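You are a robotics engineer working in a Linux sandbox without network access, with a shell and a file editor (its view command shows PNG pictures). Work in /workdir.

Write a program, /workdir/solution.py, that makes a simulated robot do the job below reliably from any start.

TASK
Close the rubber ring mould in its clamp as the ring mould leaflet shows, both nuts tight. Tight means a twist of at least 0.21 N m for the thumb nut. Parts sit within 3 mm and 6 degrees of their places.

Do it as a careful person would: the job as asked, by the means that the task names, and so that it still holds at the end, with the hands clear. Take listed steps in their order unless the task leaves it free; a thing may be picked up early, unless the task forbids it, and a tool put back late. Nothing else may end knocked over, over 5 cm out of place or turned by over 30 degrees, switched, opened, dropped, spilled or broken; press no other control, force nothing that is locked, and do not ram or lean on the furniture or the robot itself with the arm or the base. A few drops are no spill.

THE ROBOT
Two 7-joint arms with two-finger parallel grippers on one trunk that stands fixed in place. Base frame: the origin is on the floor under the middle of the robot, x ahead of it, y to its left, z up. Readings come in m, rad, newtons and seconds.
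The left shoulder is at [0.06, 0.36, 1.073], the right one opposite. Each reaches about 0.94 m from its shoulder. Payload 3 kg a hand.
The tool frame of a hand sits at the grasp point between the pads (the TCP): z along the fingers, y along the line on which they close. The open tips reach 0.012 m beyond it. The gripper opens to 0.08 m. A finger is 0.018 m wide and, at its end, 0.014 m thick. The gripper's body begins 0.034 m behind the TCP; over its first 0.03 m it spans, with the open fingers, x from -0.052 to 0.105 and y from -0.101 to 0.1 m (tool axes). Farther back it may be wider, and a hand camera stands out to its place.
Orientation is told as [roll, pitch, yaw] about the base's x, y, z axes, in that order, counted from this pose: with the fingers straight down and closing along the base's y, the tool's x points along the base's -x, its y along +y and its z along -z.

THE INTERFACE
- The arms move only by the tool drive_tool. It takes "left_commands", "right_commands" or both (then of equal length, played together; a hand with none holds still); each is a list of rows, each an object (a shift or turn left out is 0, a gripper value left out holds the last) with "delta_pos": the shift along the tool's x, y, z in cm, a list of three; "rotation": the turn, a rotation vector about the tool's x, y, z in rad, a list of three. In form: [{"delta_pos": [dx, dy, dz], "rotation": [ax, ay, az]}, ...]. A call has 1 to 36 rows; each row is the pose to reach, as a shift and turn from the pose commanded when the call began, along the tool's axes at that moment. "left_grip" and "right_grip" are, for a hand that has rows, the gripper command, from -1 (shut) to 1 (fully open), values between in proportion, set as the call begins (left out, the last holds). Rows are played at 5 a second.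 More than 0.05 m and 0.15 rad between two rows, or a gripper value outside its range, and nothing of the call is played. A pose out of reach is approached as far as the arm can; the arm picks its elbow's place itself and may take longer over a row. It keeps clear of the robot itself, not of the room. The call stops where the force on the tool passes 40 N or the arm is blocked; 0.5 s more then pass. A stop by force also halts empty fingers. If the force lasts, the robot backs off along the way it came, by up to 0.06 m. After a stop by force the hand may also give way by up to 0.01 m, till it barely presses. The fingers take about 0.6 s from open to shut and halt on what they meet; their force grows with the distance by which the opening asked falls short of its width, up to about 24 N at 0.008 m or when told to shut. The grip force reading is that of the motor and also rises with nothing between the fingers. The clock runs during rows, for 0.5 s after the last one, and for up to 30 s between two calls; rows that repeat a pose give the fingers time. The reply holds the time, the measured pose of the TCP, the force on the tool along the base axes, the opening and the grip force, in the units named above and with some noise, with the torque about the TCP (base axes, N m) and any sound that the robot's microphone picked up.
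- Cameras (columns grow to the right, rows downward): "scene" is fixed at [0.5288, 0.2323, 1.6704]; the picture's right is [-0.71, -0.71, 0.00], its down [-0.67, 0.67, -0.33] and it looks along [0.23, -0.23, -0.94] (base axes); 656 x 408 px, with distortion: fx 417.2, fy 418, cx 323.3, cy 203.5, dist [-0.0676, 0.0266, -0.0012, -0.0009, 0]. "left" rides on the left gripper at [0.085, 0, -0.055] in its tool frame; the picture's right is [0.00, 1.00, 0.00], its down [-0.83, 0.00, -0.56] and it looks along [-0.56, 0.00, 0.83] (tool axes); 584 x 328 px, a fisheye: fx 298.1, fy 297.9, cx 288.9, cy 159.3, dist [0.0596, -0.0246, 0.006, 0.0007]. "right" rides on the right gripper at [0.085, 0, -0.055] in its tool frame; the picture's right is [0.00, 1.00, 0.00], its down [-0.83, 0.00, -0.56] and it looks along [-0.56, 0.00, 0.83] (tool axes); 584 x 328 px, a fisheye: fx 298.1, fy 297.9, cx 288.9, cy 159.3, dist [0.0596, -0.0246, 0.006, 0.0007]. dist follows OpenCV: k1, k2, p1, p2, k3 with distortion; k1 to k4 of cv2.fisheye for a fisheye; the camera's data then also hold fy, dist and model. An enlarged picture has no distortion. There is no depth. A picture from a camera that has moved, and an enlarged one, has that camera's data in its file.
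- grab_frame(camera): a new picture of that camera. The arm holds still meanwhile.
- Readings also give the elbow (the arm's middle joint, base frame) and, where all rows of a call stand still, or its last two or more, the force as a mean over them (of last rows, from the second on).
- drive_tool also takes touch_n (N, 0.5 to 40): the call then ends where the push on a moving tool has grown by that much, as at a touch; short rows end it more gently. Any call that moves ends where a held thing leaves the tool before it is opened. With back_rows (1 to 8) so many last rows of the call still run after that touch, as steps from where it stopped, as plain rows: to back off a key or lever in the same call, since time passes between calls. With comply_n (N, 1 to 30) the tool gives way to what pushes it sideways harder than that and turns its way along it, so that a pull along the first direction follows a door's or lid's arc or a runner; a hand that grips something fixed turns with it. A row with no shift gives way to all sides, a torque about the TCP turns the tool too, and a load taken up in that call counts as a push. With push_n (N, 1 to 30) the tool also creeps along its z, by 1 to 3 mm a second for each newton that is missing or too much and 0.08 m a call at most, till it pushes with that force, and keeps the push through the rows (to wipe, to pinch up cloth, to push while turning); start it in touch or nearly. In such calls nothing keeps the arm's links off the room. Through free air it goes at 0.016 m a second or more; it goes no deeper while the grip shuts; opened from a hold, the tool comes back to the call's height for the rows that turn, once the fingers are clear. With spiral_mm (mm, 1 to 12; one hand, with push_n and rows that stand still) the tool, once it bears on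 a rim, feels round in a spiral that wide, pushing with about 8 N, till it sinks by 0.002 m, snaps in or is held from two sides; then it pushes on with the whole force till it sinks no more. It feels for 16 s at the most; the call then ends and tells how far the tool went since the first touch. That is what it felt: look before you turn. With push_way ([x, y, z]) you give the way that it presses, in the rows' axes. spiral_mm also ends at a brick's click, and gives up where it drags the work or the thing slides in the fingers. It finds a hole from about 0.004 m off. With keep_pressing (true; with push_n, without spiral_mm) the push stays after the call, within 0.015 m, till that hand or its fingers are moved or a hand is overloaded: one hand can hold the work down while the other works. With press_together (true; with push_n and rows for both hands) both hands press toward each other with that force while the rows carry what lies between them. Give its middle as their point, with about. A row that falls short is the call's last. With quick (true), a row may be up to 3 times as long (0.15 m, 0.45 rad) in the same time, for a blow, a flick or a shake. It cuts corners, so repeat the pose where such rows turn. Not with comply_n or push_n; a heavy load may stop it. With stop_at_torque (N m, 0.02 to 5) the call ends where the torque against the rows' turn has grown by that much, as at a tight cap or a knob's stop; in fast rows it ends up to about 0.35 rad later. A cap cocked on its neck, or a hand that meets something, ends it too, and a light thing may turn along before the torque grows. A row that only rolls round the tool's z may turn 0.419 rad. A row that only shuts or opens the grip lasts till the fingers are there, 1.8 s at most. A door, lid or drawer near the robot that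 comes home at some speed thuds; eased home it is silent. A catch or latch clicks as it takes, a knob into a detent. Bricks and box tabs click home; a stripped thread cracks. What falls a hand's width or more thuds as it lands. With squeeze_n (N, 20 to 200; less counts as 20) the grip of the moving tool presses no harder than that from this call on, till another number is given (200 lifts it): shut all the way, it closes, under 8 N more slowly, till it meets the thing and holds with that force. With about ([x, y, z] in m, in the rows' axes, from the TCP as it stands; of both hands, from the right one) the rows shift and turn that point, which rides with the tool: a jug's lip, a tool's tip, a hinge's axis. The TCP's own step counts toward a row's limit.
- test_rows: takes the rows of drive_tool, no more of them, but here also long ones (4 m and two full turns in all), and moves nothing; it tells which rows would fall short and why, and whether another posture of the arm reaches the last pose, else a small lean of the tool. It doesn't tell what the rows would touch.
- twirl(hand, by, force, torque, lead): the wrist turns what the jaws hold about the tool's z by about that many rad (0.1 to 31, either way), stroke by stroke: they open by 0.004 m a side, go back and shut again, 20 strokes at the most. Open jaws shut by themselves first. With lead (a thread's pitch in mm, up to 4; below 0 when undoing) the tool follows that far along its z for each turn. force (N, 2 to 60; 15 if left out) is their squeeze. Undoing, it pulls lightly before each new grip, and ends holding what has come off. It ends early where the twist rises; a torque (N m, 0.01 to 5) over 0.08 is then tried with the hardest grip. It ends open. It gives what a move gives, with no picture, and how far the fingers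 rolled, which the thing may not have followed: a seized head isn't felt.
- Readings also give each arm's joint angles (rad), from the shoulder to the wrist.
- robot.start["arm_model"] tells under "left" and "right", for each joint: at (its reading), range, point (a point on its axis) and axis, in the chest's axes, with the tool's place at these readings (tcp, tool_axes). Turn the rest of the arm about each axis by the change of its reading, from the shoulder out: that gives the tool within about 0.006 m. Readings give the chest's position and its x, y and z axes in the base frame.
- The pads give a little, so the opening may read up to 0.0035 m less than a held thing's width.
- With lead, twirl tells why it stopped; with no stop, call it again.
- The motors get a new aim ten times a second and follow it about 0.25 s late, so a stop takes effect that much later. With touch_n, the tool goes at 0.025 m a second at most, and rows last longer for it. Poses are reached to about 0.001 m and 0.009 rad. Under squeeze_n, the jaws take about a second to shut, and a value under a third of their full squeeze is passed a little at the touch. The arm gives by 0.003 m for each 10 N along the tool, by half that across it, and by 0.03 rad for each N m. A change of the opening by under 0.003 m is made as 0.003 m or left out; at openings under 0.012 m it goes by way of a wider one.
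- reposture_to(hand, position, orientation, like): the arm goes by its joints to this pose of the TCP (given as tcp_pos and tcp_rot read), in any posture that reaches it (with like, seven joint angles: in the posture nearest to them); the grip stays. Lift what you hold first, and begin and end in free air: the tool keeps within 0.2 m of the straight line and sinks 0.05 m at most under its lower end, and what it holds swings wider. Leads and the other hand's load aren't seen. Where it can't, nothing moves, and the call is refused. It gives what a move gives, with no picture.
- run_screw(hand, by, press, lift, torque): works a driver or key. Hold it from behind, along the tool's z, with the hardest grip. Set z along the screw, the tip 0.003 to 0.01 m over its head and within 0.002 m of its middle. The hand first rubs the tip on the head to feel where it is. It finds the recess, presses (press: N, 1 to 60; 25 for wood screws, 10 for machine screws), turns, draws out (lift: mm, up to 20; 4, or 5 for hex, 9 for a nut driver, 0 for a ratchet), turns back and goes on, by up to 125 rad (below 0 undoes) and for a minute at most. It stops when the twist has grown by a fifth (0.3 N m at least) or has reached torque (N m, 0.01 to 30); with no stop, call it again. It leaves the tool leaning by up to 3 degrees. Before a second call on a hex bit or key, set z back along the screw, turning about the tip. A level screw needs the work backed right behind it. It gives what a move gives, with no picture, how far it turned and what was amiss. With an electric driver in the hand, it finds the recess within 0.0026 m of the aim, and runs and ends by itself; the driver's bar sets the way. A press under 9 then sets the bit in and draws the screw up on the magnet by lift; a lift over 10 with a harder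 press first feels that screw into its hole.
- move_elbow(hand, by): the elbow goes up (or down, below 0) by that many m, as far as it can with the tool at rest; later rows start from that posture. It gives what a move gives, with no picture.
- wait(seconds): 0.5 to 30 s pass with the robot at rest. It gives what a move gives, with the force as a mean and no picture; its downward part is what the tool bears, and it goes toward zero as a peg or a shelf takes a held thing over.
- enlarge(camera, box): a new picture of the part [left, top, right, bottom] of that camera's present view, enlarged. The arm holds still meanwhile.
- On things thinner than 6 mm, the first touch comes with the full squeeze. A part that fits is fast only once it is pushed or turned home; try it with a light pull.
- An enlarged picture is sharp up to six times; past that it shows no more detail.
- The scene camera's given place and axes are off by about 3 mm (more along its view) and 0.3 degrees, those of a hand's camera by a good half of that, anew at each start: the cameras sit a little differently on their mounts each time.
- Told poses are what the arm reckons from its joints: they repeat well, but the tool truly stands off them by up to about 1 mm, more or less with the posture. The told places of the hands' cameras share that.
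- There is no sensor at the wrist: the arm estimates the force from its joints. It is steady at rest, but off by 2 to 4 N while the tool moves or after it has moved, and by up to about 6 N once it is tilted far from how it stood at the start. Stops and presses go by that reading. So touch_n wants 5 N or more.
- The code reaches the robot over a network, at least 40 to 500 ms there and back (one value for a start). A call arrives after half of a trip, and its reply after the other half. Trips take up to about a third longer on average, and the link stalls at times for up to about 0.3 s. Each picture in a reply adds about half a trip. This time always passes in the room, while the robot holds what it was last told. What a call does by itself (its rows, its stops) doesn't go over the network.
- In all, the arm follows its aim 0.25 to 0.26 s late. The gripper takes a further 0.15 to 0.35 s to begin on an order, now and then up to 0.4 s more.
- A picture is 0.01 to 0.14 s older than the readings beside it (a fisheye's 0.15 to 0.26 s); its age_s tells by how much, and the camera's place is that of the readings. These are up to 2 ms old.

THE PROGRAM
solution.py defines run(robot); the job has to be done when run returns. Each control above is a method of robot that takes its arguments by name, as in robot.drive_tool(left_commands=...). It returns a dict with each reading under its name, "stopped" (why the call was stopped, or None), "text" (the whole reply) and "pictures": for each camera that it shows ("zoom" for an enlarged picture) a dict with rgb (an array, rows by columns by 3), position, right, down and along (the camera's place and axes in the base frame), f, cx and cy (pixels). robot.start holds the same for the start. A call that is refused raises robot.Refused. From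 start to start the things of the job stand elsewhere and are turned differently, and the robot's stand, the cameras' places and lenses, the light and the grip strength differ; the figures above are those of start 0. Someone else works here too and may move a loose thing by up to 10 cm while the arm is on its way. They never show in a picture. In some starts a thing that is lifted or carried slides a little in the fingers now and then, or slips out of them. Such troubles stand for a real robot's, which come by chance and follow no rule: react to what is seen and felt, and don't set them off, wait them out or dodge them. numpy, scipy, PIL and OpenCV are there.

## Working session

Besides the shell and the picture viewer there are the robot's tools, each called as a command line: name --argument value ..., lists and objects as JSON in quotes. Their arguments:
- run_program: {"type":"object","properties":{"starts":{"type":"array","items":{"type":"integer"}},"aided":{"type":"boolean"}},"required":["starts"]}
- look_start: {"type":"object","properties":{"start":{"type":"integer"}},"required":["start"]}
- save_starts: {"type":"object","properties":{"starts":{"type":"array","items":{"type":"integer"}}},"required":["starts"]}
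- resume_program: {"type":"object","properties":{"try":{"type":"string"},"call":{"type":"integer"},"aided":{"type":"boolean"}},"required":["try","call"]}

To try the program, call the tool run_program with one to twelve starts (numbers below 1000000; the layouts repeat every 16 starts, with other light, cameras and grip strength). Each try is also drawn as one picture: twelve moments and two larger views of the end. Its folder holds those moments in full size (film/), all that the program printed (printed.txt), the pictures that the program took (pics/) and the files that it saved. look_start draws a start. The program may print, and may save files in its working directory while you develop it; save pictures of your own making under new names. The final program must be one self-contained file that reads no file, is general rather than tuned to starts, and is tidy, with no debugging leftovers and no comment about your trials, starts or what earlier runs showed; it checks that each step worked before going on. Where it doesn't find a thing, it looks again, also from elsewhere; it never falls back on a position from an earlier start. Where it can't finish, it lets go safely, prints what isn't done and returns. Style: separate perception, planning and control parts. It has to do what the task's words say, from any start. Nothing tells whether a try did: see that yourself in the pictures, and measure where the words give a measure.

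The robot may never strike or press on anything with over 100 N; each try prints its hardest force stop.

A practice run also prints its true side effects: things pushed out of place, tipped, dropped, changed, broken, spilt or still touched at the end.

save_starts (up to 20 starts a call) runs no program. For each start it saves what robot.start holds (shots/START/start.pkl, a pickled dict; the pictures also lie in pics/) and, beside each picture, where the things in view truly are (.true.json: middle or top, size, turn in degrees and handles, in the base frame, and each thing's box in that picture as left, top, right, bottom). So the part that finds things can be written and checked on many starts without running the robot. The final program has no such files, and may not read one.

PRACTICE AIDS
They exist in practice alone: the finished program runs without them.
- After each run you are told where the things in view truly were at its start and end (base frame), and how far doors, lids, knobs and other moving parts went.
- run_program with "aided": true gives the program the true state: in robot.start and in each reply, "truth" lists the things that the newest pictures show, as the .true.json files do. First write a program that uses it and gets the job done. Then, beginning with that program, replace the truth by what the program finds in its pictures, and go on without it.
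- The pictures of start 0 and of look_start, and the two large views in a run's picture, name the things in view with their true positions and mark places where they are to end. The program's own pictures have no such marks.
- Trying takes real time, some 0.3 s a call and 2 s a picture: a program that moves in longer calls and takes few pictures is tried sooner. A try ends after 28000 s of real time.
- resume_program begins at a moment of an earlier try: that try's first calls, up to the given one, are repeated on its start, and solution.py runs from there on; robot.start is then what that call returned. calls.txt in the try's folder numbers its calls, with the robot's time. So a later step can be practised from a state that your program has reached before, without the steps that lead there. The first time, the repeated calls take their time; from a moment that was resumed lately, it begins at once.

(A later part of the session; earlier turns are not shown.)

```bash
cd /workdir && cat src/47_plan.py
```

```text
FINGER_GAP = 4 * MM
HOVER = 45 * MM
TIP_HEIGHTS = {CLAMP: 13.5 * MM, YELLOW: 6 * MM, PINK: 2.5 * MM, PLATE: 2 * MM, STOUT: 10 * MM, SLIM: 10 * MM,
               NUT: 4 * MM, BUSH: 21 * MM}
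GRIP_OFFSETS = {CLAMP: (9 * MM,), YELLOW: (0.0, 6 * MM, -6 * MM), PINK: (0.0, 6 * MM, -6 * MM), PLATE: (0.0, 6 * MM, -6 * MM)}
TILTS = (0.0, -0.2, 0.2, -0.35, 0.35, -0.5, -0.65)
TIPPING_TILTS = ((-0.87, 0.51), (0.51, -0.87))
RIGHT_ANGLE_TILTS = ((0.51, 0.51 - np.pi / 2),)
STEADY_TILTS = tuple(zip(TILTS, TILTS))
DRAG_HEIGHTS = (2 * MM, BASE_TOP + 2 * MM, RIB_TOP + 2 * MM)


@lru_cache
def hand_skin(opening):
    """Points on the hand in the tool's frame; all but the fingers are drawn a little too large."""
    fingers = [solid.skin(5 * MM) for solid in hand_solids(opening) if all(solid is not part for part in HAND_BODY)]
    return np.concatenate(fingers + [solid.grown(3 * MM).skin(9 * MM) for solid in HAND_BODY + [HAND_CAMERA]])


class Terrain:
    """The height of all that stands on the table, widened by a tight, a fair and a wide margin."""

    def __init__(self, scene, without=()):
        heights = np.zeros(Grid.SHAPE, np.float32)
        skins = [transform(pose, solid.skin(1.0)) for solids, pose in scene.bodies(without) for solid in solids]
        for skin in sorted(skins, key=lambda points: points[:, 2].max()):
            Grid.paint(heights, skin, float(skin[:, 2].max() - scene.table))
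        self.heights, self.table = np.maximum(heights, scene.clutter), scene.table
        self.room = Grid.depth_inside((self.heights == 0) & scene.bare)
        sunk = np.where(self.heights > 0, self.heights, np.float32(-3 * MM))
        self.levels = [cv2.dilate(sunk, cv2.getStructuringElement(cv2.MORPH_ELLIPSE, (size, size))) for size in (3, 7, 13)]

    def clearances(self, points):
        cells = Grid.cells(points)
        return np.array([(points[:, 2] - level[cells]).min() for level in self.levels]) - self.table

    def engulfs(self, points):
        return bool((points[..., 2] < self.table + self.heights[Grid.cells(points)]).any())

    def room_around(self, shape, pose):
        """How wide a strip of bare table would lie around the part at this pose."""
        return float(self.room[Grid.cells(transform(pose, shape.footprint))].min())


def pose_cost(reach, terrain, tool, skin):
    """Low for an upright pose well within reach and clear of everything, infinite for one that cannot be taken."""
    slack, roll_slack, lean = reach.slack(tool), reach.roll_slack(tool), np.pi - lean_of(tool)
    if slack < 0 or roll_slack < 0 or (lean > 0.7 and reach.bend(tool) < 0.45):
        return np.inf
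    touching = terrain.clearances(transform(tool, skin)) < 0.5 * MM
    if touching[0]:
        return np.inf
    strain = 10 * max(0.0, 0.05 - slack) + 200 * max(0.0, 0.012 - slack) + 0.5 * max(0.0, 1 - roll_slack)
    return 1.5 * touching[1] + 0.5 * touching[2] + strain + lean


def route(reach, terrain, start, roll, goal, skin, step):
    """Poses that rise as far as needed, cross over all things, and come down on the goal."""
    for level in np.arange(min(start[2, 3], goal[2, 3]), terrain.table + 0.36, 10 * MM):
        first, last = (raised(pose, max(0.0, level - pose[2, 3])) for pose in (start, goal))
        if all(terrain.clearances(transform(pose, skin))[2] > 10 * MM for pose in [first] + reach.path(first, roll, last, 12 * MM, 0.1)):
            corners = [start, first, last, goal]
            return [pose for a, b in zip(corners, corners[1:]) if not np.allclose(a, b) for pose in reach.path(a, roll, b, step)]
    return reach.path(start, roll, goal, step)


def sweep(start, end, step=4 * MM, turn_step=0.05):
    """Flat poses, in small steps, along which a thing slides from start to end."""
    shift, turn = end[:3, 3] - start[:3, 3], wrapped(yaw_of(end) - yaw_of(start))
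    count = int(max(np.linalg.norm(shift) / step, abs(turn) / turn_step)) + 1
    return [shifted(start, share * shift) @ flat_pose(yaw=share * turn) for share in np.linspace(0, 1, count + 1)[1:]]


@dataclass
class Place:
    """Where a part is to go: a pose on a host, or on the table. It may first catch as high as entry above it.

    It may be let go as high as loose_fit, to settle by its weight, or as high as push_fit, to be pressed in from above.
    """

    offset: np.ndarray
    host: Thing = None
    entry: float = 0.0
    loose_fit: float = 0.0
    push_fit: float = 0.0

    @property
    def pose(self):
        return self.offset if self.host is None else self.host.pose @ self.offset


@dataclass
class Move:
    """One pick and place, or a slide along the table; grip is the tool's pose in the part's frame."""

    side: str
    thing: Thing
    grip: np.ndarray
    place: Place
    cost: float
    slides: bool = False

    @property
    def shape(self):
        return as_gripped(self.thing.shape, self.grip)

    @property
    def tools(self):
        return [self.thing.pose @ self.grip, self.place.pose @ self.grip]


@dataclass
class Drag:
    """The fingertips are set down behind a thing, at the tool pose start, and draw it along the table by shift."""

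    side: str
    thing: Thing
    start: np.ndarray
    opening: float
    shift: np.ndarray
    cost: float

    @property
    def tools(self):
        return [self.start]


@dataclass
class Turn:
    """A part's turn in the job as foreseen: its place, what will stand around then, and the move that does it."""

    thing: Thing
    place: Place
    terrain: Terrain
    move: Move


def assembly_steps(scene):
    """The parts and their places, in the leaflet's order."""
    sunk = HALF_HEIGHT - BORE_DEPTH
    return [(scene.yellow, Place(flat_pose(z=BASE_TOP), scene.clamp, RIB_TOP - BASE_TOP)),
            (scene.stout, Place(flat_pose(*STOUT_BORE, sunk), scene.yellow, BORE_DEPTH)),
            (scene.slim, Place(flat_pose(*SLIM_BORE, sunk), scene.yellow, BORE_DEPTH)),
            (scene.pink, Place(flat_pose(z=HALF_HEIGHT), scene.yellow, STOUT.height - BORE_DEPTH)),
            (scene.plate, Place(flat_pose(z=PLATE_TOP - PLATE_HEIGHT), scene.clamp, STUD_TOP - PLATE_TOP + PLATE_HEIGHT, loose_fit=20 * MM)),
            *[(nut, Place(flat_pose(*stud, THREAD_START), scene.clamp, STUD_TOP - THREAD_START)) for nut, stud in zip(scene.nuts, STUDS)],
            (scene.bush, Place(flat_pose(*SPRUE, HALF_HEIGHT + PLATE_HEIGHT - STEM_LENGTH), scene.pink, STEM_LENGTH, push_fit=9 * MM))]


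def tool_height(tips, tilt):
    """How high the TCP is when the lowest corner of the tilted fingers is at the height tips."""
    return tips + FINGER_TIP * np.cos(tilt) + 9.5 * MM * abs(np.sin(tilt))


def grip_pose(shape, yaw, tilt=0.0, offset=0.0):
    return flat_pose(yaw=yaw) @ make_pose((-offset, 0, tool_height(TIP_HEIGHTS[shape], tilt)), tool_axes(0.0, tilt))


def pressing_pose(axes, point):
    """The tool pose with these axes at which the lowest part of the shut fingertips lies on the point."""
    lowest = np.array([9 * MM * np.clip(-10 * axes[2, 0], -1, 1), 0.0, FINGER_TIP])
    return make_pose(point - axes @ lowest, axes)


def as_gripped(shape, grip):
    """The shape with the width that it has between the fingers: a toppled part may be taken by its ends."""
    span = np.ptp(corners_of((shape.solids, inverse(grip)))[:, 1])
    return replace(shape, width=span, soft=False) if span > shape.width + 2 * MM and shape is not CLAMP else shape


def opening_for(shape):
    return min(shape.width + 2 * FINGER_GAP, FULL_OPENING)


def grip_yaws(shape):
    if shape.is_round:
        return ALL_YAWS
    return ALL_YAWS[1::2] if shape is NUT else (0.0, np.pi)


def righting_tilts(thing):
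    """The tool's tilts before and after it tips a toppled part; onto a narrow foot it has to be a full quarter turn."""
    onto_narrow_foot = thing.shape is BUSH if thing.lies else thing.shape.soft
    return RIGHT_ANGLE_TILTS if onto_narrow_foot else TIPPING_TILTS


def holds_on(thing, tipping):
    """Where the fingers may take a part however it lies: (cost, heading, point of its underside).

    To be tipped it is taken near the end that is to come up; only to be carried, also farther in or by both its ends.
    The bush is never taken by its stem.
    """
    shape, axis = thing.shape, thing.pose[:3, 2]
    middle, lying = thing.middle, thing.lies
    upward, depth = (unit(UP - axis[2] * axis), shape.width / 2) if lying else (np.sign(axis[2]) * axis, shape.height / 2)
    if shape is BUSH and thing.stands:
        depth -= STEM_LENGTH
    if not lying and shape.period < np.pi:
        turns, insets = grip_yaws(shape), (4.5 * MM,)
    elif tipping:
        turns, insets = (0.0,) if lying and not shape.reversible else (0.0, np.pi), (4.5 * MM,)
    else:
        turns, insets = np.arange(4) * np.pi / 2, (shape.width / 2, 12 * MM, 4.5 * MM)
    for turn, inset in itertools.product(turns, insets):
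        heading = thing.heading + turn
        ahead = unit(np.cross(rotation(UP * heading)[:, 1], upward))
        outward = ((corners_of((shape.solids, thing.pose)) - middle) @ ahead).max() - inset
        spot = middle + outward * ahead - depth * upward
        if shape is not BUSH or (spot - middle) @ axis > -2 * MM:
            yield 60 * abs(inset - insets[0]), heading, spot


def dragging_tools(skin):
    """Ways to set the fingers down behind a part that is to go against the x of its skin's frame: (cost, tool, opening).

    They stand apart, side by side, or, less steadily, shut and turned any way.
    """
    rear = skin[skin[:, 0] > skin[:, 0].max() - 5 * MM]
    spread = round(float(np.clip(np.ptp(skin[:, 1]) - 21 * MM, 0.0, 0.06)), 3)
    stances = [(0.0, yaw, spread, 0.0) for yaw in (0.0, np.pi)]
    stances += [(1.5 + 2 * abs(np.sin(2 * yaw)) + 200 * abs(aside), yaw, 0.0, aside)
                for yaw in ALL_YAWS[::2] for aside in {0.0, spread / 4, -spread / 4}]
    for (awkward, yaw, opening, aside), tilt, tips in itertools.product(stances, (*TILTS, 0.5), DRAG_HEIGHTS):
        axes = tool_axes(yaw, tilt)
        tool = make_pose((0, aside, tool_height(tips, tilt)) - FINGER_TIP * axes[:, 2] * (1, 1, 0), axes)
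        hand = transform(tool, hand_skin(opening))
        front = hand[hand[:, 2] < rear[:, 2].max() + 2 * MM, 0].min(initial=0.0)
        if front > -25 * MM and tips + 4 * MM < rear[np.abs(rear[:, 1] - aside) < opening / 2 + 7 * MM, 2].max(initial=0.0):
            yield awkward + 2 * abs(tilt) + 20 * tips, flat_pose(rear[:, 0].max() + FINGER_GAP - front) @ tool, opening


def cheapest(moves, among=None):
    """The cheapest of the first so many moves that are possible, or None."""
    possible = (move for move in moves if np.isfinite(move.cost))
    return min(itertools.islice(possible, among), key=lambda move: move.cost, default=None)


class Planner:
    """Chooses hands, grips, free spots and viewpoints."""

    def __init__(self, scene, reaches):
        self.scene, self.reaches = scene, reaches
        self.failures = []

    def note_failure(self, side, tools):
        """Remember tool poses at which something went wrong, so that other ways are preferred."""
        self.failures += [(side, tool) for tool in tools]

    def cost(self, side, terrain, tool, opening):
        failed = sum(other == side and is_near(tool, pose, 5 * MM, 0.15) for other, pose in self.failures)
        return pose_cost(self.reaches[side], terrain, tool, hand_skin(opening)) + 0.6 * failed

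    def handiest(self, tools, terrain, opening, aim, favoured=None):
        """The hand and the tool pose that cost least, earlier poses being preferred."""
        options = [(self.cost(side, terrain, tool, opening) + 0.005 * rank + 0.15 * (side != favoured), side, rank)
                   for rank, tool in enumerate(tools) for side in self.reaches]
        cost, side, rank = min(options, default=(np.inf, None, None))
        if not np.isfinite(cost):
            raise Trouble(f"{aim} is out of reach")
        return side, tools[rank]

    def grip_costs(self, side, terrain, shape, pose, yaws, tilt, offset):
        costs = {yaw: self.cost(side, terrain, pose @ grip_pose(shape, yaw, tilt, offset), opening_for(shape)) for yaw in yaws}
        return {yaw: cost for yaw, cost in costs.items() if np.isfinite(cost)}

    def move_to(self, thing, place, terrain):
        """The best single pick and place that takes the thing there, or None."""
        shape = thing.shape
        any_turn = shape.period < np.pi
        tilts = TILTS[:1] if shape is NUT and place.host else TILTS
        best, let_go_at = None, raised(place.pose, place.push_fit / 3)
        for tilt, offset, side in itertools.product(tilts, GRIP_OFFSETS.get(shape, (0.0,)), self.reaches):
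            base = (6 if any_turn else 12) * abs(tilt) + 50 * abs(offset)
            if best and base >= best.cost:
                continue
            picks = self.grip_costs(side, terrain, shape, thing.pose, grip_yaws(shape), tilt, offset)
            puts = picks and self.grip_costs(side, terrain, shape, let_go_at, ALL_YAWS if any_turn else (0.0, np.pi), tilt, offset)
            for (pick_yaw, pick_cost), (put_yaw, put_cost) in itertools.product(picks.items(), puts.items()):
                if any_turn or abs(wrapped(put_yaw - pick_yaw, shape.period)) < 0.01:
                    turn = abs(wrapped(yaw_of(place.pose) + put_yaw - yaw_of(thing.pose) - pick_yaw))
                    cost = base + pick_cost + put_cost + 0.1 * turn
                    if best is None or cost < best.cost:
                        turned = replace(place, offset=place.offset @ flat_pose(yaw=put_yaw - pick_yaw))
                        best = Move(side, thing, grip_pose(shape, pick_yaw, tilt, offset), turned, cost)
        return best

    def foresee(self):
        """Play the rest of the job through; returns each remaining part's turn."""
        turns = []
        with self.scene.supposing():
            for thing, place in assembly_steps(self.scene):
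                if thing not in self.scene.mounted:
                    terrain = Terrain(self.scene, [thing])
                    fixed = replace(place, host=Thing(place.host.shape, place.host.pose))
                    turns.append(Turn(thing, fixed, terrain, self.move_to(thing, place, terrain) if thing.stands else None))
                    thing.pose = place.pose
                    self.scene.mounted.append(thing)
        return turns

    def onward_cost(self, turn, pose):
        """How hard it is to go on with the part from this pose: to its place or, if it has toppled, a quarter turn up."""
        thing = Thing(turn.thing.shape, pose)
        if thing.stands:
            thing.pose = flat_pose(*pose[:2, 3], self.scene.table, yaw_of(pose))
            return move.cost if (move := self.move_to(thing, turn.place, turn.terrain)) else np.inf
        return grips[0][0] if (grips := self.free_grips(thing, turn.terrain, righting_tilts(thing))) else np.inf

    def pick_cost(self, thing, terrain):
        """How hard it is to pick the part up at all."""
        if thing.stands:
            return move.cost if (move := self.move_to(thing, Place(thing.pose), terrain)) else np.inf
< truncated lines 312-326 >
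...ambda spot: spot[0]):
            if all(turn != other or np.linalg.norm(pose[:3, 3] - near) > 0.025 for other, near in given) and wanted(pose):
                given.append((turn, pose[:3, 3]))
                yield cost, pose

    def best_spot_move(self, thing, turns, wanted, cost_after):
        """The best of the first few moves of the thing to a free spot that let the job go on, or None."""
        terrain = Terrain(self.scene, self.scene.carried_with(thing))
        moves = []
        if self.move_to(thing, Place(thing.pose), terrain):
            for cost, pose in itertools.islice(self.free_spots(thing, terrain, turns, wanted), 300):
                move = self.move_to(thing, Place(pose), terrain)
                if move and np.isfinite(total := cost + move.cost + cost_after(move)):
                    moves.append(replace(move, cost=total))
                if len(moves) == 14:
                    break
        return cheapest(moves)

    def upright_slacks(self, position):
        tool = make_pose(position + UP * 16 * MM, FINGERS_DOWN)
        return np.array([reach.slack(tool) for reach in self.reaches.values()])

    def move_aside(self, turn, wanted=lambda position: True):
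        """A move to a free spot from which the part can go straight to its place in its turn, or None."""
        def suits(pose):
            return wanted(pose[:3, 3]) and (self.upright_slacks(pose[:3, 3])[able] > 0.02).any()

        able = self.upright_slacks(turn.place.pose[:3, 3]) > 0
        turns = (0.0,) if turn.thing.shape.period < np.pi else np.arange(-3, 5) * np.pi / 4
        return self.best_spot_move(turn.thing, turns, suits, lambda move: self.onward_cost(turn, move.place.pose))

    def drag_ends(self, turn, terrain, solid_ground, flat, way):
        """Shifts along the way that leave the part, lying flat, where it can be gripped, each with the cost of going on."""
        shape = turn.thing.shape
        core = transform(turn.thing.pose, shape.padded(-3.5 * MM)[0].skin(4 * MM))
        shoved, grippable = False, np.isfinite(self.pick_cost(turn.thing, terrain)) and lean_of(turn.thing.pose) < 0.05
        for shift in np.outer(np.arange(10, 200, 10) * MM, way):
            if solid_ground.engulfs(core + 1.1 * shift):
                return
            shoved |= terrain.engulfs(core + shift)
            if (room := terrain.room_around(shape, end := shifted(flat, shift))) > 6 * MM:
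                onward = min(self.onward_cost(turn, end), np.inf if grippable else 4 + self.pick_cost(Thing(shape, end), terrain))
                yield onward + 20 * np.linalg.norm(shift) + 50 * max(0.0, 0.02 - room) + 8 * shoved, shift

    def drags_by(self, thing, terrain, frame, onward, shift):
        """Drags of the thing by a shift against the frame's x, the handiest first."""
        skin = transform(inverse(frame) @ thing.pose, np.concatenate([solid.skin(4 * MM) for solid in thing.shape.solids]))
        stages = np.linspace(0, 1.1, int(np.linalg.norm(shift) / (8 * MM)) + 2)[:, None] * shift
        for (awkward, tool, opening), side in itertools.product(sorted(dragging_tools(skin), key=lambda way: way[0]), self.reaches):
            costs = list(itertools.takewhile(np.isfinite, (self.cost(side, terrain, shifted(frame @ tool, stage), opening) for stage in stages)))
            if len(costs) == len(stages):
                yield Drag(side, thing, frame @ tool, opening, shift, onward + awkward + max(costs))

    def drag_clear(self, turn):
        """A drag that brings a part out to where it can be gripped, and off whatever it leans on; or None.

        Small parts may be shoved along if there is no other way.
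        """
        thing, drags = turn.thing, []
        small = [part for part in self.scene.loose if part.shape.width <= NUT.width]
        terrain, solid_ground = Terrain(self.scene, [thing]), Terrain(self.scene, [thing, *small])
        flat = flat_pose(*thing.middle[:2], self.scene.table, thing.heading)
        for frame in (flat @ flat_pose(yaw=yaw) for yaw in ALL_YAWS[::3 if thing in small else 6]):
            ends = [end for end in self.drag_ends(turn, terrain, solid_ground, flat, -frame[:3, 0]) if np.isfinite(end[0])]
            for onward, shift in ends[:1] + sorted(ends[1:], key=lambda end: end[0])[:1]:
                drags += itertools.islice(self.drags_by(thing, terrain, frame, onward, shift), 20)
        return cheapest(drags)

    def free_grips(self, thing, terrain, tilts):
        """Grips on a part however it lies, with the first of two tilts; the best first: (cost, side, grip, later tilt)."""
        top, grips = corners_of((thing.shape.solids, thing.pose))[:, 2].max(), []
        for (awkward, heading, spot), (tilt, later), turn in itertools.product(holds_on(thing, tilts is not STEADY_TILTS), tilts, (0.0, np.pi)):
            height = max(max(spot[2], self.scene.table) + tool_height(2 * MM, tilt), top - 20 * MM)
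            tool = make_pose((*spot[:2], height), tool_axes(heading + turn, tilt))
            gripped = as_gripped(thing.shape, grip := inverse(thing.pose) @ tool)
            if (tilt == later or (tilt > later) == (turn > 0)) and gripped.width < FULL_OPENING - FINGER_GAP:
                awkward += 3 * (thing.stands and gripped is not thing.shape)
                grips += [(awkward + self.cost(side, terrain, tool, opening_for(gripped)), side, grip, later) for side in self.reaches]
        return sorted((grip for grip in grips if np.isfinite(grip[0])), key=lambda grip: grip[0])

    def free_moves(self, thing, terrain, tilts):
        """Moves of a part, however it lies, to roomy spots, with the tool going from the first of two tilts to the second."""
        grips = self.free_grips(thing, terrain, tilts)[:3]
        spots = self.free_spots(thing, terrain, (0.0,), lambda pose: terrain.room_around(thing.shape, pose) > 25 * MM
                                and self.upright_slacks(pose[:3, 3]).max() > 0.05) if grips else ()
        for (spot_cost, spot), (grip_cost, side, grip, tilt) in itertools.product(itertools.islice(spots, 40), grips):
            opening, load = opening_for(as_gripped(thing.shape, grip)), corners_of((thing.shape.solids, inverse(grip)))
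            crowding = 25 * max(0.0, 0.17 - np.linalg.norm(spot[:2, 3] - self.scene.clamp.position[:2]))
            crowding += 40 * max(0.0, 0.08 - terrain.room[Grid.cells(spot[:3, 3])]) * thing.shape.is_round
            for yaw in ALL_YAWS:
                tool = make_pose(spot[:3, 3], tool_axes(yaw, tilt))
                tool = raised(tool, max(self.scene.table - transform(tool, load)[:, 2].min(), tool_height(1.5 * MM, tilt)))
                if terrain.room[Grid.cells(transform(tool, load))].min() > 10 * MM:
                    cost = 0.3 * spot_cost + grip_cost + crowding + self.cost(side, terrain, tool, opening)
                    yield Move(side, thing, grip, Place(tool @ inverse(grip)), cost)

    def carry_clear(self, turn):
        """A move by any grip that brings a part out to where the job can go on with it, or None."""
        moves = (replace(move, cost=move.cost + self.onward_cost(turn, move.place.pose))
                 for move in self.free_moves(turn.thing, turn.terrain, STEADY_TILTS) if np.isfinite(move.cost))
        return cheapest(moves, among=60)

    def neighbour_aside(self, thing, turns):
        """A move that takes the nearest loose part away from the thing, or None."""
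        near = [turn for turn in turns if turn.thing.stands and thing.gap_to(turn.thing.position) < 0.05]
        moves = (self.move_aside(turn, lambda position: thing.gap_to(position) > 0.1)
                 for turn in sorted(near, key=lambda turn: thing.gap_to(turn.thing.position)))
        return next(filter(None, moves), None)

    def rescues(self, turn, later_turns):
        """Ways, the best first, to go on with a part that has toppled or is hemmed in; None for each that is not open."""
        thing = turn.thing
        if thing.shape is not PLATE:
            yield None if thing.stands else cheapest(self.free_moves(thing, turn.terrain, righting_tilts(thing)))
            yield self.carry_clear(turn)
        yield self.neighbour_aside(thing, later_turns)
        yield self.drag_clear(turn)
        yield self.clamp_out_of_way(thing)

    def stands_in_another(self, thing):
        return any(other.pose is not None and other.shape.width > thing.shape.width and other.gap_to(thing.position) < 0
                   for other in self.scene.loose)

    def studs_workable(self, pose, margin):
        """Whether an upright tool reaches both studs and can turn right round on them."""
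        sweep = np.concatenate([transform(grip_pose(NUT, yaw), hand_skin(0.04))[::3] for yaw in ALL_YAWS])
        seats = [transform(pose, (*stud, PLATE_TOP)) for stud in STUDS]
        return (all(self.upright_slacks(seat).max() > margin for seat in seats)
                and all((sweep[:, 2] + PLATE_TOP - self.scene.clutter[Grid.cells(sweep + seat)]).min() > 3 * margin for seat in seats))

    def nut_grip(self, nut, favoured):
        """The hand and its upright pose for turning a nut on its stud."""
        terrain, pose = Terrain(self.scene, [nut]), flat_pose(*nut.position, yaw_of(nut.pose))
        inward = heading_of(self.scene.clamp.position - nut.position) - yaw_of(pose)
        options = [(cost + 0.3 * (side != favoured) + 0.2 * abs(wrapped(yaw - inward)), side, yaw) for side in self.reaches
                   for yaw, cost in self.grip_costs(side, terrain, NUT, pose, grip_yaws(NUT), 0.0, 0.0).items()]
        if not options:
            raise Trouble("a nut is out of reach")
        _, side, yaw = min(options)
        return side, pose @ grip_pose(NUT, yaw)

    def wringing_stroke(self, side, nut):
        """The pose at a nut from which the hand can roll farthest clockwise, up to half a turn, and that angle."""
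        reach, pose = self.reaches[side], flat_pose(*nut.position)
        costs = self.grip_costs(side, Terrain(self.scene, [nut]), NUT, pose, ALL_YAWS, 0.0, 0.0)
        yaws = sorted(ALL_YAWS, key=lambda yaw: -reach.roll(pose @ grip_pose(NUT, yaw)))
        half_turns = [yaws[first:first + len(yaws) // 2 + 1] for first in range(len(yaws))]
        strokes = [list(itertools.takewhile(lambda yaw: yaw in costs, half_turn)) for half_turn in half_turns]
        best = max(strokes, key=lambda stroke: (len(stroke), -sum(costs[yaw] for yaw in stroke)))
        if len(best) <= len(yaws) // 4:
            raise Trouble("there is no room to turn a nut")
        return pose @ grip_pose(NUT, best[0]), ALL_YAWS[len(best) - 1]

    def push_at(self, thing, spot, favoured):
        """A hand, and its most upright pose with the shut fingertips on a spot of a mounted part."""
        tools = [pressing_pose(tool_axes(yaw, tilt), spot) for tilt in TILTS for yaw in ALL_YAWS]
        return self.handiest(tools, Terrain(self.scene, [thing]), 0.0, f"the {thing.name}", favoured)

    def job_cost(self, clamp_move):
        with self.scene.supposing():
            self.scene.move_stack(clamp_move.place.pose)
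            return sum(min(turn.move.cost, 8.0) if turn.move else 8.0 for turn in self.foresee())

    def best_clamp_move(self, cost_after):
        """The clamp is heavy for the fingers: it is slid if there is a free way, with little turning, and only otherwise lifted."""
        clamp, terrain = self.scene.clamp, Terrain(self.scene, self.scene.stack)

        def has_free_way(end):
            return all(terrain.room_around(CLAMP, pose) > 3 * MM for pose in sweep(clamp.pose, end)[2:])

        def sliding_cost(move):
            tools = (pose @ move.grip for pose in sweep(clamp.pose, move.place.pose))
            free = has_free_way(move.place.pose) and all(np.isfinite(self.cost(move.side, terrain, tool, CLAMP.width)) for tool in tools)
            return cost_after(move) + 8 * abs(wrapped(yaw_of(move.place.pose) - yaw_of(clamp.pose))) if free else np.inf

        for margin in (16 * MM, 10 * MM):
            slides = [self.best_spot_move(clamp, {turn, -turn}, lambda pose: self.studs_workable(pose, margin) and has_free_way(pose), sliding_cost)
                      for turn in (0.0, 0.45, 0.9, 1.35)]
            if any(slides):
                return replace(min(filter(None, slides), key=lambda move: move.cost), slides=True)
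        return self.best_spot_move(clamp, np.arange(-3, 4) * 0.45, lambda pose: self.studs_workable(pose, 13 * MM), cost_after)

    def clamp_out_of_way(self, thing):
        """A move of the clamp that lets a hand get at a part beside it, or None."""
        def cost_after(move):
            with self.scene.supposing():
                self.scene.move_stack(move.place.pose)
                return 2 * self.pick_cost(thing, Terrain(self.scene, [thing]))

        now, without = (self.pick_cost(thing, Terrain(self.scene, [thing, *absent])) for absent in ((), self.scene.stack))
        hemmed_in = np.isinf(now) and np.isfinite(without) and self.scene.clamp.gap_to(thing.position) > 0
        return self.best_clamp_move(cost_after) if hemmed_in else None

    def clamp_move(self):
        """A move of the clamp to where its nuts can be turned; None if it stands so already."""
        if self.studs_workable(self.scene.clamp.pose, (2 if self.scene.mounted else 7) * MM):
            return None
        move = self.best_clamp_move(self.job_cost)
        if move is None and not self.studs_workable(self.scene.clamp.pose, 0.0):
            raise Trouble("there is no spot at which the clamp's nuts can be turned")
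        return move

    def next_move(self):
        """What to do next: make room for a part that could not be taken in its turn, or else mount the next one."""
        turns = self.foresee()
        for turn in turns:
            if turn.thing.stands and (turn.move is None or self.stands_in_another(turn.thing)):
                move = self.move_aside(turn) or (self.drag_clear(turn) if turn.thing.shape is PLATE else None)
                if move:
                    return move
        thing = turns[0].thing
        if thing.pose is None:
            raise Trouble(f"the {thing.name} was not found")
        move = turns[0].move or next(filter(None, self.rescues(turns[0], turns[1:])), None)
        if move is None:
            raise Trouble(f"the {thing.name} cannot be brought to its place")
        return move

    def bare_spot(self):
        """A hand, and its pose with the fingertips on bare table near the clamp."""
        terrain = Terrain(self.scene)
        spots = [Grid.place(cell) for cell in 10 * np.argwhere(terrain.room[::10, ::10] > 30 * MM)]
        spots = sorted(spots, key=lambda spot: np.linalg.norm(spot - self.scene.clamp.position[:2]))[:150]
        tools = [flat_pose(*spot, self.scene.table + FINGER_TIP) @ make_pose(axes=FINGERS_DOWN) for spot in spots]
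        return self.handiest(tools, terrain, 0.02, "the bare table")
```

```bash
cd /workdir && sed -n 305,330p src/47_plan.py; cat src/00_head.py src/20_shapes.py
```

```text
            return move.cost if (move := self.move_to(thing, turn.place, turn.terrain)) else np.inf
        return grips[0][0] if (grips := self.free_grips(thing, turn.terrain, righting_tilts(thing))) else np.inf

    def pick_cost(self, thing, terrain):
        """How hard it is to pick the part up at all."""
        if thing.stands:
            return move.cost if (move := self.move_to(thing, Place(thing.pose), terrain)) else np.inf
        return grips[0][0] if (grips := self.free_grips(thing, terrain, STEADY_TILTS)) else np.inf

    def free_spots(self, thing, terrain, turns, wanted):
        """Wanted poses on bare table, the nearest and roomiest first and no two alike, with their costs."""
        spots = []
        for shift in itertools.product(np.arange(-0.3, 0.301, 0.015), repeat=2):
            position = np.append(thing.position[:2] + shift, self.scene.table)
            if terrain.room[Grid.cells(position)] > thing.shape.width / 2 + 12 * MM:
                for turn in turns:
                    pose = flat_pose(*position, yaw_of(thing.pose) + turn)
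                    room = terrain.room_around(thing.shape, pose)
                    if room > 12 * MM:
                        spots.append((15 * np.hypot(*shift) + 0.5 * abs(turn) + 50 * max(0.0, 0.03 - room), turn, pose))
        given = []
        for cost, turn, pose in sorted(spots, key=lambda spot: spot[0]):
            if all(turn != other or np.linalg.norm(pose[:3, 3] - near) > 0.025 for other, near in given) and wanted(pose):
                given.append((turn, pose[:3, 3]))
                yield cost, pose

"""Close the rubber ring mould in its clamp, in the order of the leaflet.

The file has five parts: geometry, the shapes of the things, perception, planning and control.
Lengths are in metres, poses are 4 x 4 matrices, and a part's origin is the middle of its underside.
"""
import copy
import itertools
from contextlib import contextmanager, suppress
from dataclasses import dataclass, field, replace
from functools import cached_property, lru_cache

import cv2
import numpy as np
from scipy import ndimage
from scipy.spatial.transform import Rotation

MM = 0.001


class Trouble(Exception):
    """A step did not work out."""


# ======================================================================================
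# The shapes of the parts and of the hand
# ======================================================================================

@dataclass(eq=False)
class Shape:
    """A part: its solids and the edges that a picture shows of it.

    It looks the same after a turn by period, is gripped across width, and has the given outline
    from the height of its waist up to its top. Riders are other shapes, with their poses, that move with it.
    Rests are the poses in which it lies on the table when it has toppled. A reversible part is the same
    upside down; another may show the further edges of its underside then.
    """

    name: str
    colour: str
    height: float
    solids: list
    edges: np.ndarray
    round_sides: list = field(default_factory=list)
    period: float = 2 * np.pi
    width: float = 0.0
    outline: np.ndarray = None
    waist: float = 0.0
    riders: tuple = ()
    soft: bool = False
    rests: tuple = ()
    reversible: bool = False
    underside: tuple = ()

    @property
    def is_round(self):
        return self.period == 0

    @cached_property
    def footprint(self):
        return np.unique(self.solids[0].skin(10 * MM) * (1, 1, 0), axis=0)

    def gap_under(self, pose, seat):
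        """How high the highest point of the underside is above the seat."""
        return transform(pose, self.footprint)[:, 2].max() - seat[2, 3]

    def padded(self, margin):
        return [solid.grown(margin) for solid in self.solids]

    def squeezed_to(self, opening):
        """The shape as it is between the fingers: a rubber block gets narrower."""
        if not self.soft:
            return self
        scale = np.array([1, opening / self.width, 1])
        return replace(self, edges=self.edges * np.tile(scale, 2), solids=[Box(box.low * scale, box.high * scale) for box in self.solids])


def block(length, width, bottom, top, x=0.0, y=0.0):
    return Box((x - length / 2, y - width / 2, bottom), (x + length / 2, y + width / 2, top))


BASE_TOP, RIB_TOP, STUD_TOP = 12 * MM, 17 * MM, 72 * MM
HALF_HEIGHT, BORE_DEPTH, PLATE_HEIGHT, STEM_LENGTH = 16 * MM, 8 * MM, 8 * MM, 20 * MM
STUDS = [(56 * MM, 0.0), (-56 * MM, 0.0)]
STOUT_BORE, SLIM_BORE, SPRUE = (16 * MM, 0.0), (-17 * MM, 0.0), (0.0, -17 * MM)
PLATE_TOP = BASE_TOP + 2 * HALF_HEIGHT + PLATE_HEIGHT
THREAD_PITCH, THREAD_START = 1.25 * MM, PLATE_TOP + 7.3 * MM


def clamp_shape():
    ribs = [block(48 * MM, 5 * MM, BASE_TOP, RIB_TOP, y=side * 28.5 * MM) for side in (1, -1)]
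    ribs += [block(5 * MM, 24 * MM, BASE_TOP, RIB_TOP, x=side * 39.5 * MM) for side in (1, -1)]
    studs = [Cylinder(3.95 * MM, BASE_TOP, STUD_TOP - 1 * MM, centre) for centre in STUDS]
    edges = [polygon(rectangle(149.4 * MM, 89.4 * MM), BASE_TOP - 0.6 * MM)]
    edges += [circle(3 * MM, STUD_TOP, centre, 14) for centre in STUDS]
    return Shape("clamp", "steel", BASE_TOP, [block(149.6 * MM, 89.6 * MM, 0, BASE_TOP - 0.5 * MM)] + ribs + studs,
                 np.concatenate(edges), [Cylinder(3.95 * MM, 22 * MM, STUD_TOP - 2 * MM, centre) for centre in STUDS],
                 period=np.pi, width=62 * MM, outline=rectangle(150 * MM, 90 * MM), waist=BASE_TOP)


def half_shape(name, colour, bevel, circles_above, circles_below):
    def circles(sizes, z):
        return [circle(radius * MM, z, centre, int(4 * radius + 8)) for radius, centre in sizes]

    corners = rectangle(72 * MM, 50 * MM)
    edges = [polygon(rectangle(72 * MM - bevel, 50 * MM - bevel), HALF_HEIGHT - bevel / 3), polygon(corners, bevel)]
    edges += [line((*corner, 0), (*corner, HALF_HEIGHT)) for corner in corners * (1 - bevel / 0.08)] + circles(circles_above, HALF_HEIGHT)
    return Shape(name, colour, HALF_HEIGHT, [block(72 * MM, 50 * MM, 0, HALF_HEIGHT)], np.concatenate(edges),
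                 width=50 * MM, outline=corners, waist=3 * MM, soft=True, underside=tuple(circles(circles_below, 0.0)))


def plate_shape():
    edges = [polygon(rectangle(140 * MM, 52 * MM), PLATE_HEIGHT)]
    edges += [circle(4.6 * MM, PLATE_HEIGHT, centre, 28) for centre in STUDS]
    edges += [circle(3.8 * MM, PLATE_HEIGHT, (0.0, side * SPRUE[1]), 24) for side in (1, -1)]
    return Shape("pressure plate", "steel", PLATE_HEIGHT, [block(140 * MM, 52 * MM, 0, PLATE_HEIGHT)], np.concatenate(edges),
                 period=np.pi, width=52 * MM, outline=rectangle(140 * MM, 52 * MM), waist=PLATE_HEIGHT, reversible=True)


def turned_over(quarters, middle, lift):
    """The pose of a round part turned over about the point so high on its axis, which then lies at lift."""
    return make_pose(UP * lift, rotation([0, quarters * np.pi / 2, 0])) @ flat_pose(z=-middle)


def core_shape(name, radius):
    height, chamfer = 23 * MM, 1.35 * MM
    body, ends = Cylinder(radius, chamfer, height - chamfer), Cylinder(radius - 1.18 * MM, 0, height)
    edges = [circle(solid.radius, z) for solid in (body, ends) for z in (solid.top, solid.bottom)]
    return Shape(name, "gold", height, [body, ends], np.concatenate(edges), [body], period=0, width=2 * radius,
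                 outline=circle(radius, 0)[:, :2], waist=10 * MM, rests=(turned_over(1, height / 2, radius),), reversible=True)


def bush_shape():
    height = 34 * MM
    head, stem = Cylinder(8 * MM, STEM_LENGTH, height), Cylinder(2.8 * MM, 0, STEM_LENGTH)
    edges = [circle(8 * MM, height), circle(6.14 * MM, height), circle(8 * MM, STEM_LENGTH), circle(2.8 * MM, 0, count=16)]
    return Shape("sprue bush", "gold", height, [head, stem], np.concatenate(edges), [head, stem], period=0, width=16 * MM,
                 outline=circle(8 * MM, 0)[:, :2], waist=24 * MM,
                 rests=(turned_over(1, 27 * MM, 8 * MM), turned_over(2, 27 * MM, 7 * MM)))


def nut_shape():
    height, collar = 15 * MM, 5 * MM
    corners = circle(15 * MM, 0, count=12)[:, :2]
    edges = [polygon(corners, height), polygon(corners, collar), circle(4.22 * MM, height, count=28)]
    return Shape("thumb nut", "black", height, [Cylinder(14.6 * MM, collar, height), Cylinder(10 * MM, 0, collar)],
                 np.concatenate(edges), period=np.pi / 6, width=29 * MM, outline=corners, waist=collar + 2 * MM,
                 underside=(circle(10 * MM, 0), circle(4.22 * MM, 0, count=28)))


CLAMP, PLATE, BUSH, NUT = clamp_shape(), plate_shape(), bush_shape(), nut_shape()
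RING_GROOVES, PINK_HOLES = [(12.8, STOUT_BORE), (10.54, SLIM_BORE)], [(10.04, STOUT_BORE), (7.76, SLIM_BORE), (3.18, SPRUE)]
YELLOW = half_shape("yellow mould half", "gold", 0.3 * MM, RING_GROOVES, [])
PINK = half_shape("pink mould half", "pink", 0.0, PINK_HOLES, PINK_HOLES)
STOUT, SLIM = core_shape("stout core", 9.75 * MM), core_shape("slim core", 7.45 * MM)

FINGER_TIP = 12 * MM
FULL_OPENING = 80 * MM
HAND_BODY = [Box((-22 * MM, -101 * MM, -112 * MM), (22 * MM, 101 * MM, -34 * MM)),
             Box((-53 * MM, -18 * MM, -82 * MM), (-22 * MM, 18 * MM, -44 * MM)),
             Cylinder(46 * MM, -220 * MM, -100 * MM)]
HAND_CAMERA = Box((74 * MM, -14 * MM, -84 * MM), (109 * MM, 14 * MM, -48 * MM))


def hand_solids(opening):
    """The fingers and the hand's body in the tool's frame."""
    half = opening / 2
    fingers = []
    for side in (1, -1):
        fingers.append(block(19 * MM, 15 * MM, -9 * MM, FINGER_TIP, y=side * (half + 7 * MM)))
        fingers.append(block(21 * MM, 17 * MM, -21 * MM, -9 * MM, y=side * (half + 13.5 * MM)))
        fingers.append(block(21 * MM, 17 * MM, -34 * MM, -21 * MM, y=side * (half + 18 * MM)))
    return fingers + HAND_BODY
```

```bash
cd /workdir && cat src/60_job.py | head -270
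```

```text
class Job:
    """Carries the steps out, looking before and checking after each."""

    TROUBLES_ALLOWED, MOVES_ALLOWED, WRINGING_ROUNDS = 14, 24, 3
    STAND_OFF, SAFE_HEIGHT = 5 * MM, STUD_TOP + 15 * MM
    SEATED, FULLY_SEATED, NUT_PLAY, PAD_GIVE = 2.8 * MM, 1.2 * MM, 0.7 * MM, 1.2 * MM
    LIGHT_PUSH, DRAGGING_FORCE, FIRM_PUSH = 9.0, 18.0, 30.0
    RUNNING_TORQUE, SNUG_TORQUE, LEAST_TORQUE, FULL_TORQUE = 0.08, 0.2, 0.32, 0.45
    REST_POSTURE = (-0.41, -0.5, 0.0, 2.5, 0.0, 1.1, -0.41)
    SIDE_STEPS = ((0, 0), (0.9, 0), (-0.9, 0), (0, 1.3), (0, -1.3), (1.8, 0), (-1.8, 0))

    def __init__(self, robot):
        self.hands = {side: Hand(robot, side) for side in ("right", "left")}
        self.scene = Scene()
        self.planner = Planner(self.scene, {side: hand.reach for side, hand in self.hands.items()})
        self.working_side = self.picked_at = None
        self.calibrated = self.label_known = self.nuts_tight = False

    def terrain(self):
        return Terrain(self.scene)

    def park(self, hand):
        shoulder = hand.reach.shoulder
        rest = make_pose(shoulder + (0.32, 0.14 * np.sign(shoulder[1]), 0.0), FINGERS_DOWN)
        if hand.is_at(rest, 0.02):
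            return
        try:
            self.fly(hand, rest)
        except FellShort:
            hand.rise(rest[2, 3] - hand.pose[2, 3])
        if hand.pose[2, 3] > rest[2, 3] - 0.12:
            hand.straighten(rest, self.REST_POSTURE)
        if not hand.is_at(rest, 0.02):
            raise FellShort(f"the {hand.side} arm does not get out of the way")

    def fly(self, hand, goal):
        if self.scene.clutter is None:
            hand.follow(hand.path_to(goal, 0.042), grip=1.0)
        else:
            hand.travel(goal, self.terrain(), FULL_OPENING)

    def take_hand(self, side):
        for other in self.hands.values():
            if other.side != side:
                self.park(other)
        self.working_side = side
        return self.hands[side]

    # ---- looking ----

    def look_from(self, side, tools, points=None):
        hand, views = self.take_hand(side), []
        for tool in tools:
            self.fly(hand, tool)
            views.append(hand.look(points))
        return views

    def survey(self):
        """Look the table over with both hands, and again from elsewhere if something is not found."""
        views = []
        for hand in self.hands.values():
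            if self.working_side:
                self.park(hand)
        for round_number in range(len(Viewpoints.SURVEY_ROUNDS)):
            for side, hand in self.hands.items():
                views += self.look_from(side, hand.viewpoints.survey(round_number, hand.reach.shoulder[2] + 0.097))
            missing = self.scene.survey(views)
            if not missing:
                return
        if self.scene.clamp in missing:
            raise Lost("the clamp was not found")

    def touch_table(self):
        """Feel how high the table is."""
        side, tool = self.planner.bare_spot()
        hand = self.take_hand(side)
        hand.travel(raised(tool, 24 * MM), self.terrain(), 0.02)
        touched = hand.feel_down(hand.pose, 48 * MM)
        self.scene.set_table(hand.pose[2, 3] - FINGER_TIP)
        hand.rise(HOVER)
        if not touched:
            raise Lost("the table is not as high as it looked")

    def calibrate(self, hand):
        """Find how the camera sits on the hand from views all round one part."""
        scene, terrain = self.scene, self.terrain()
        rounds = {thing: hand.viewpoints.all_round(thing.position, 0.19, terrain) for thing in (scene.pink, scene.yellow, scene.plate)
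                  if thing in scene.loose and thing.stands}
        thing = max(rounds, key=lambda thing: len(rounds[thing]) + 2 * min(hand.reach.slack(thing.pose @ grip_pose(PINK, 0)), 0.15), default=None)
        if thing is None or len(rounds[thing]) < 3:
            return
        hand.mount_error = np.eye(4)
        views = self.look_from(hand.side, rounds[thing], corners_of((thing.shape.solids, thing.pose)))
        others = scene.bodies_near(thing.position, [thing])
        resting = flat_pose(*thing.position[:2], scene.table, yaw_of(thing.pose))
        fits = [fit_mount(views, thing.shape, resting @ flat_pose(yaw=turn), others) for turn in look_alike_turns(thing.shape)]
        error, pose, support = max(fits, key=lambda fit: fit[2])
        if support < CLEAR_SUPPORT or np.linalg.norm(error[:3, 3]) > 7 * MM:
            raise Lost(f"the views of the {thing.name} do not agree")
        hand.mount_error = error
        thing.pose = flat_pose(*pose[:2, 3], scene.table, yaw_of(pose))

    def calibrate_cameras(self):
        self.touch_table()
        for hand in sorted(self.hands.values(), key=lambda hand: hand.side != self.working_side):
            self.calibrate(hand)
        self.calibrated = True

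    def bring_camera(self, target, normal=None):
        """Take the better placed camera to look at the target from the side of the normal; returns its hand, or None."""
        terrain = self.terrain()
        tools = {side: tool for side, hand in self.hands.items() if (tool := hand.viewpoints.facing(target, normal, terrain)) is not None}
        if not tools:
            return None
        side = max(tools, key=lambda side: self.hands[side].reach.slack(tools[side]) + 0.05 * (side == self.working_side))
        hand = self.take_hand(side)
        self.fly(hand, tools[side])
        return hand

    def look_at_stack(self, hand):
        view = hand.look(corners_of(*[(thing.shape.solids, thing.pose) for thing in self.scene.stack]))
        if self.scene.plate in self.scene.mounted and self.scene.update_plate(view):
            raise Lost("the plate has moved on its studs")
        if not self.scene.update_stack(view):
            raise Lost("the clamp is not where it was")
        return view

    def look_for_brass(self, spot, suspect):
        """Look closely at a spot of the table; returns whether a brass part was found there."""
        hand = self.bring_camera(spot)
        surroundings = corners_of(([block(0.11, 0.11, 0.0, BUSH.height)], flat_pose(*spot[:2], self.scene.table)))
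        return hand is not None and self.scene.identify(hand.look(surroundings), spot, suspect)

    def search_for(self, part):
        """Look from all sides at each spot where the part may be; returns whether it was found."""
        for spot in self.scene.likely_spots(part):
            terrain = self.terrain()
            rounds = {side: hand.viewpoints.all_round(spot, 0.24, terrain) for side, hand in self.hands.items()}
            side = max(rounds, key=lambda side: len(rounds[side]) - np.linalg.norm(spot - self.hands[side].reach.shoulder))
            if len(rounds[side]) > 1 and self.scene.find_astray(part, self.look_from(side, rounds[side]), spot):
                return True
        return False

    def look_closer(self):
        """Look where the survey cannot tell: in the place of the next part, at toppled brass, and for parts gone astray."""
        scene = self.scene
        thing, place = next((step for step in assembly_steps(scene) if step[0] not in scene.mounted), (None, None))
        if thing and self.label_known and (hand := self.bring_camera(place.pose[:3, 3])):
            sighted = thing.pose
            if not scene.find_in_place(thing, place, self.look_at_stack(hand), self.SEATED):
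                thing.pose = sighted
        for spot in next((scene.leads[part.shape] for part in scene.missing if part.shape.is_round), ()):
            for suspect in [part for part in scene.missing if part.shape.is_round][:1]:
                self.look_for_brass(spot, suspect)
        for part in scene.loose:
            if part.pose is None or part.lost_at is not None:
                self.search_for(part)

    def read_label(self):
        """Turn the clamp's frame so that the sprue comes to lie at the side with the label."""
        clamp, shares = self.scene.clamp, {}
        for side in (-1, 1):
            plain = any(share is not None and abs(share - 0.5) > 0.42 for share in shares.values())
            if not plain and (hand := self.bring_camera(transform(clamp.pose, (0, side * 0.03, 6 * MM)), side * clamp.pose[:3, 1])):
                shares[side] = self.scene.label_share(self.look_at_stack(hand), side)
        if all(share is None for share in shares.values()):
            raise Lost("neither long side of the clamp could be seen")
        front, back = (0.55 if shares.get(side) is None else shares[side] for side in (-1, 1))
        if back > front:
            clamp.pose = clamp.pose @ flat_pose(yaw=np.pi)
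        self.label_known = True

    def look_before_touching(self, hand, thing, tool, opening):
        """Hover over the tool pose and find the thing again; returns the tool pose to suit."""
        before, margin = thing.pose, 13 * MM if thing.shape.is_round else 4 * MM
        hand.travel(raised(tool, HOVER + (0.035 if thing is self.scene.clamp else 0.0)), self.terrain(), opening)
        if thing is self.scene.clamp:
            self.look_at_stack(hand)
        elif not self.scene.update_loose(thing, hand.look(corners_of((thing.shape.padded(margin), before)))):
            raise Lost(f"the {thing.name} is not where it was")
        if thing.pose is None or not is_near(thing.pose, before, 10 * MM, 0.3):
            raise Outdated(f"the {thing.name} lies otherwise than was planned for")
        return thing.pose @ inverse(before) @ tool

    # ---- handling ----

    def come_down(self, hand, thing, tool):
        """Lower the fingers beside the thing, feeling for anything in the way."""
        height = max(thing.shape.height - (TIP_HEIGHTS[thing.shape] if thing.stands else 0.0), 6 * MM) + self.STAND_OFF
        way = unit(tool[2, 1] * tool[:3, 1] - UP)
        if hand.feel_down(shifted(tool, -height * way), height, way=way) and hand.pose[2, 3] - tool[2, 3] > 2 * MM:
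            raise Lost(f"the fingers came down on something at the {thing.name}")

    def drag(self, drag):
        hand, thing = self.take_hand(drag.side), drag.thing
        self.come_down(hand, thing, self.look_before_touching(hand, thing, drag.start, drag.opening))
        hand.feel_down(hand.pose, np.linalg.norm(drag.shift) + FINGER_GAP, self.DRAGGING_FORCE, way=unit(drag.shift))
        hand.follow([shifted(hand.pose, -FINGER_GAP * unit(drag.shift))])
        hand.rise(HOVER)
        thing.pose = shifted(thing.pose, drag.shift)
        self.find_again(thing, lean_of(thing.pose) < 0.05)

    def pick(self, hand, move):
        thing = move.thing
        self.come_down(hand, thing, self.look_before_touching(hand, thing, thing.pose @ move.grip, opening_for(move.shape)))
        load_pose = inverse(move.grip)
        load_pose[[0, 2], 3] = (inverse(hand.pose) @ thing.pose)[[0, 2], 3]
        hand.grip(move.shape, load_pose)
        self.scene.held, self.picked_at = thing, hand.pose

    def over(self, hand, place, height):
        """The tool's pose at which its load is so high above the place."""
        return raised(place.pose, height) @ inverse(hand.load_pose)

    def measure_load(self, hand, place):
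        """Measure in one picture how the load sits in the fingers and where its place is."""
        solids = hand.load.padded(4 * MM)
        view = hand.look(corners_of((solids, hand.pose @ hand.load_pose), (solids, place.pose)))
        if not hand.refit_load(view, self.scene.bodies_near(place.pose[:3, 3])):
            raise Trouble(f"the {hand.load.name} has shifted in the fingers")
        if place.host and self.scene.mounted:
            self.scene.update_stack(view, IN_STACK, 2 * MM)

    def line_up(self, hand, place):
        """Bring the load above where it enters its place, with a look at the clamp on the way."""
        hand.rise(15 * MM)
        if place.host:
            terrain = self.terrain()
            hand.travel(hand.viewpoints.of_stack(self.scene, self.over(hand, place, 0.0), terrain, hand.skin, hand.blockers), terrain)
            self.look_at_stack(hand)
        hand.travel(self.over(hand, place, place.entry + 15 * MM), self.terrain())
        if place.host or not hand.load.is_round:
            self.measure_load(hand, place)

    def gap_left(self, hand, place):
        return hand.load.gap_under(hand.pose @ hand.load_pose, place.pose)

    def is_home(self, hand, place):
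        self.measure_load(hand, place)
        return self.gap_left(hand, place) < max(self.SEATED, place.loose_fit, place.push_fit)

    def pressed_home(self, hand, place, force, **options):
        hand.press(force, **options)
        return self.is_home(hand, place)

    def push_home(self, hand, place):
        """Lower the load into its place; where it catches, feel round for the way in or try a little to the side."""
        height = place.entry + self.STAND_OFF
        for shift in self.SIDE_STEPS:
            aside = replace(place, offset=place.offset @ flat_pose(*np.multiply(shift, MM)))
            hand.feel_down(self.over(hand, aside, height), height + (-1 * MM if place.loose_fit else 4 * MM))
            if place.host is None or (place.loose_fit and self.is_home(hand, place)) or self.pressed_home(hand, place, 12.0):
                return
            if not hand.load.soft and self.pressed_home(hand, place, 14.0, spiral_mm=3):
                return
            if self.gap_left(hand, place) < place.entry - 1.2 * MM and self.pressed_home(hand, place, 22.0, wiggle=hand.load.soft * MM):
                return
            hand.rise(height + 6 * MM - self.gap_left(hand, place))
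        raise Trouble(f"the {hand.load.name} does not go home")

    def hover_to_push(self, thing, spot):
        """Bring shut fingers above a spot of a mounted part; returns the hand and its pose with the tips on that spot."""
        side, tool = self.planner.push_at(thing, spot, self.working_side)
        hand = self.take_hand(side)
        hand.travel(raised(tool, HOVER), self.terrain(), 0.0)
        return hand, tool

    def press_from_above(self, thing, place, wiggle):
        """Push a part that stands in its seat fully home, drawing its top upright; returns the gap that is felt to be left."""
        top, wanted = (transform(pose, UP * thing.shape.height) for pose in (thing.pose, place.pose))
```

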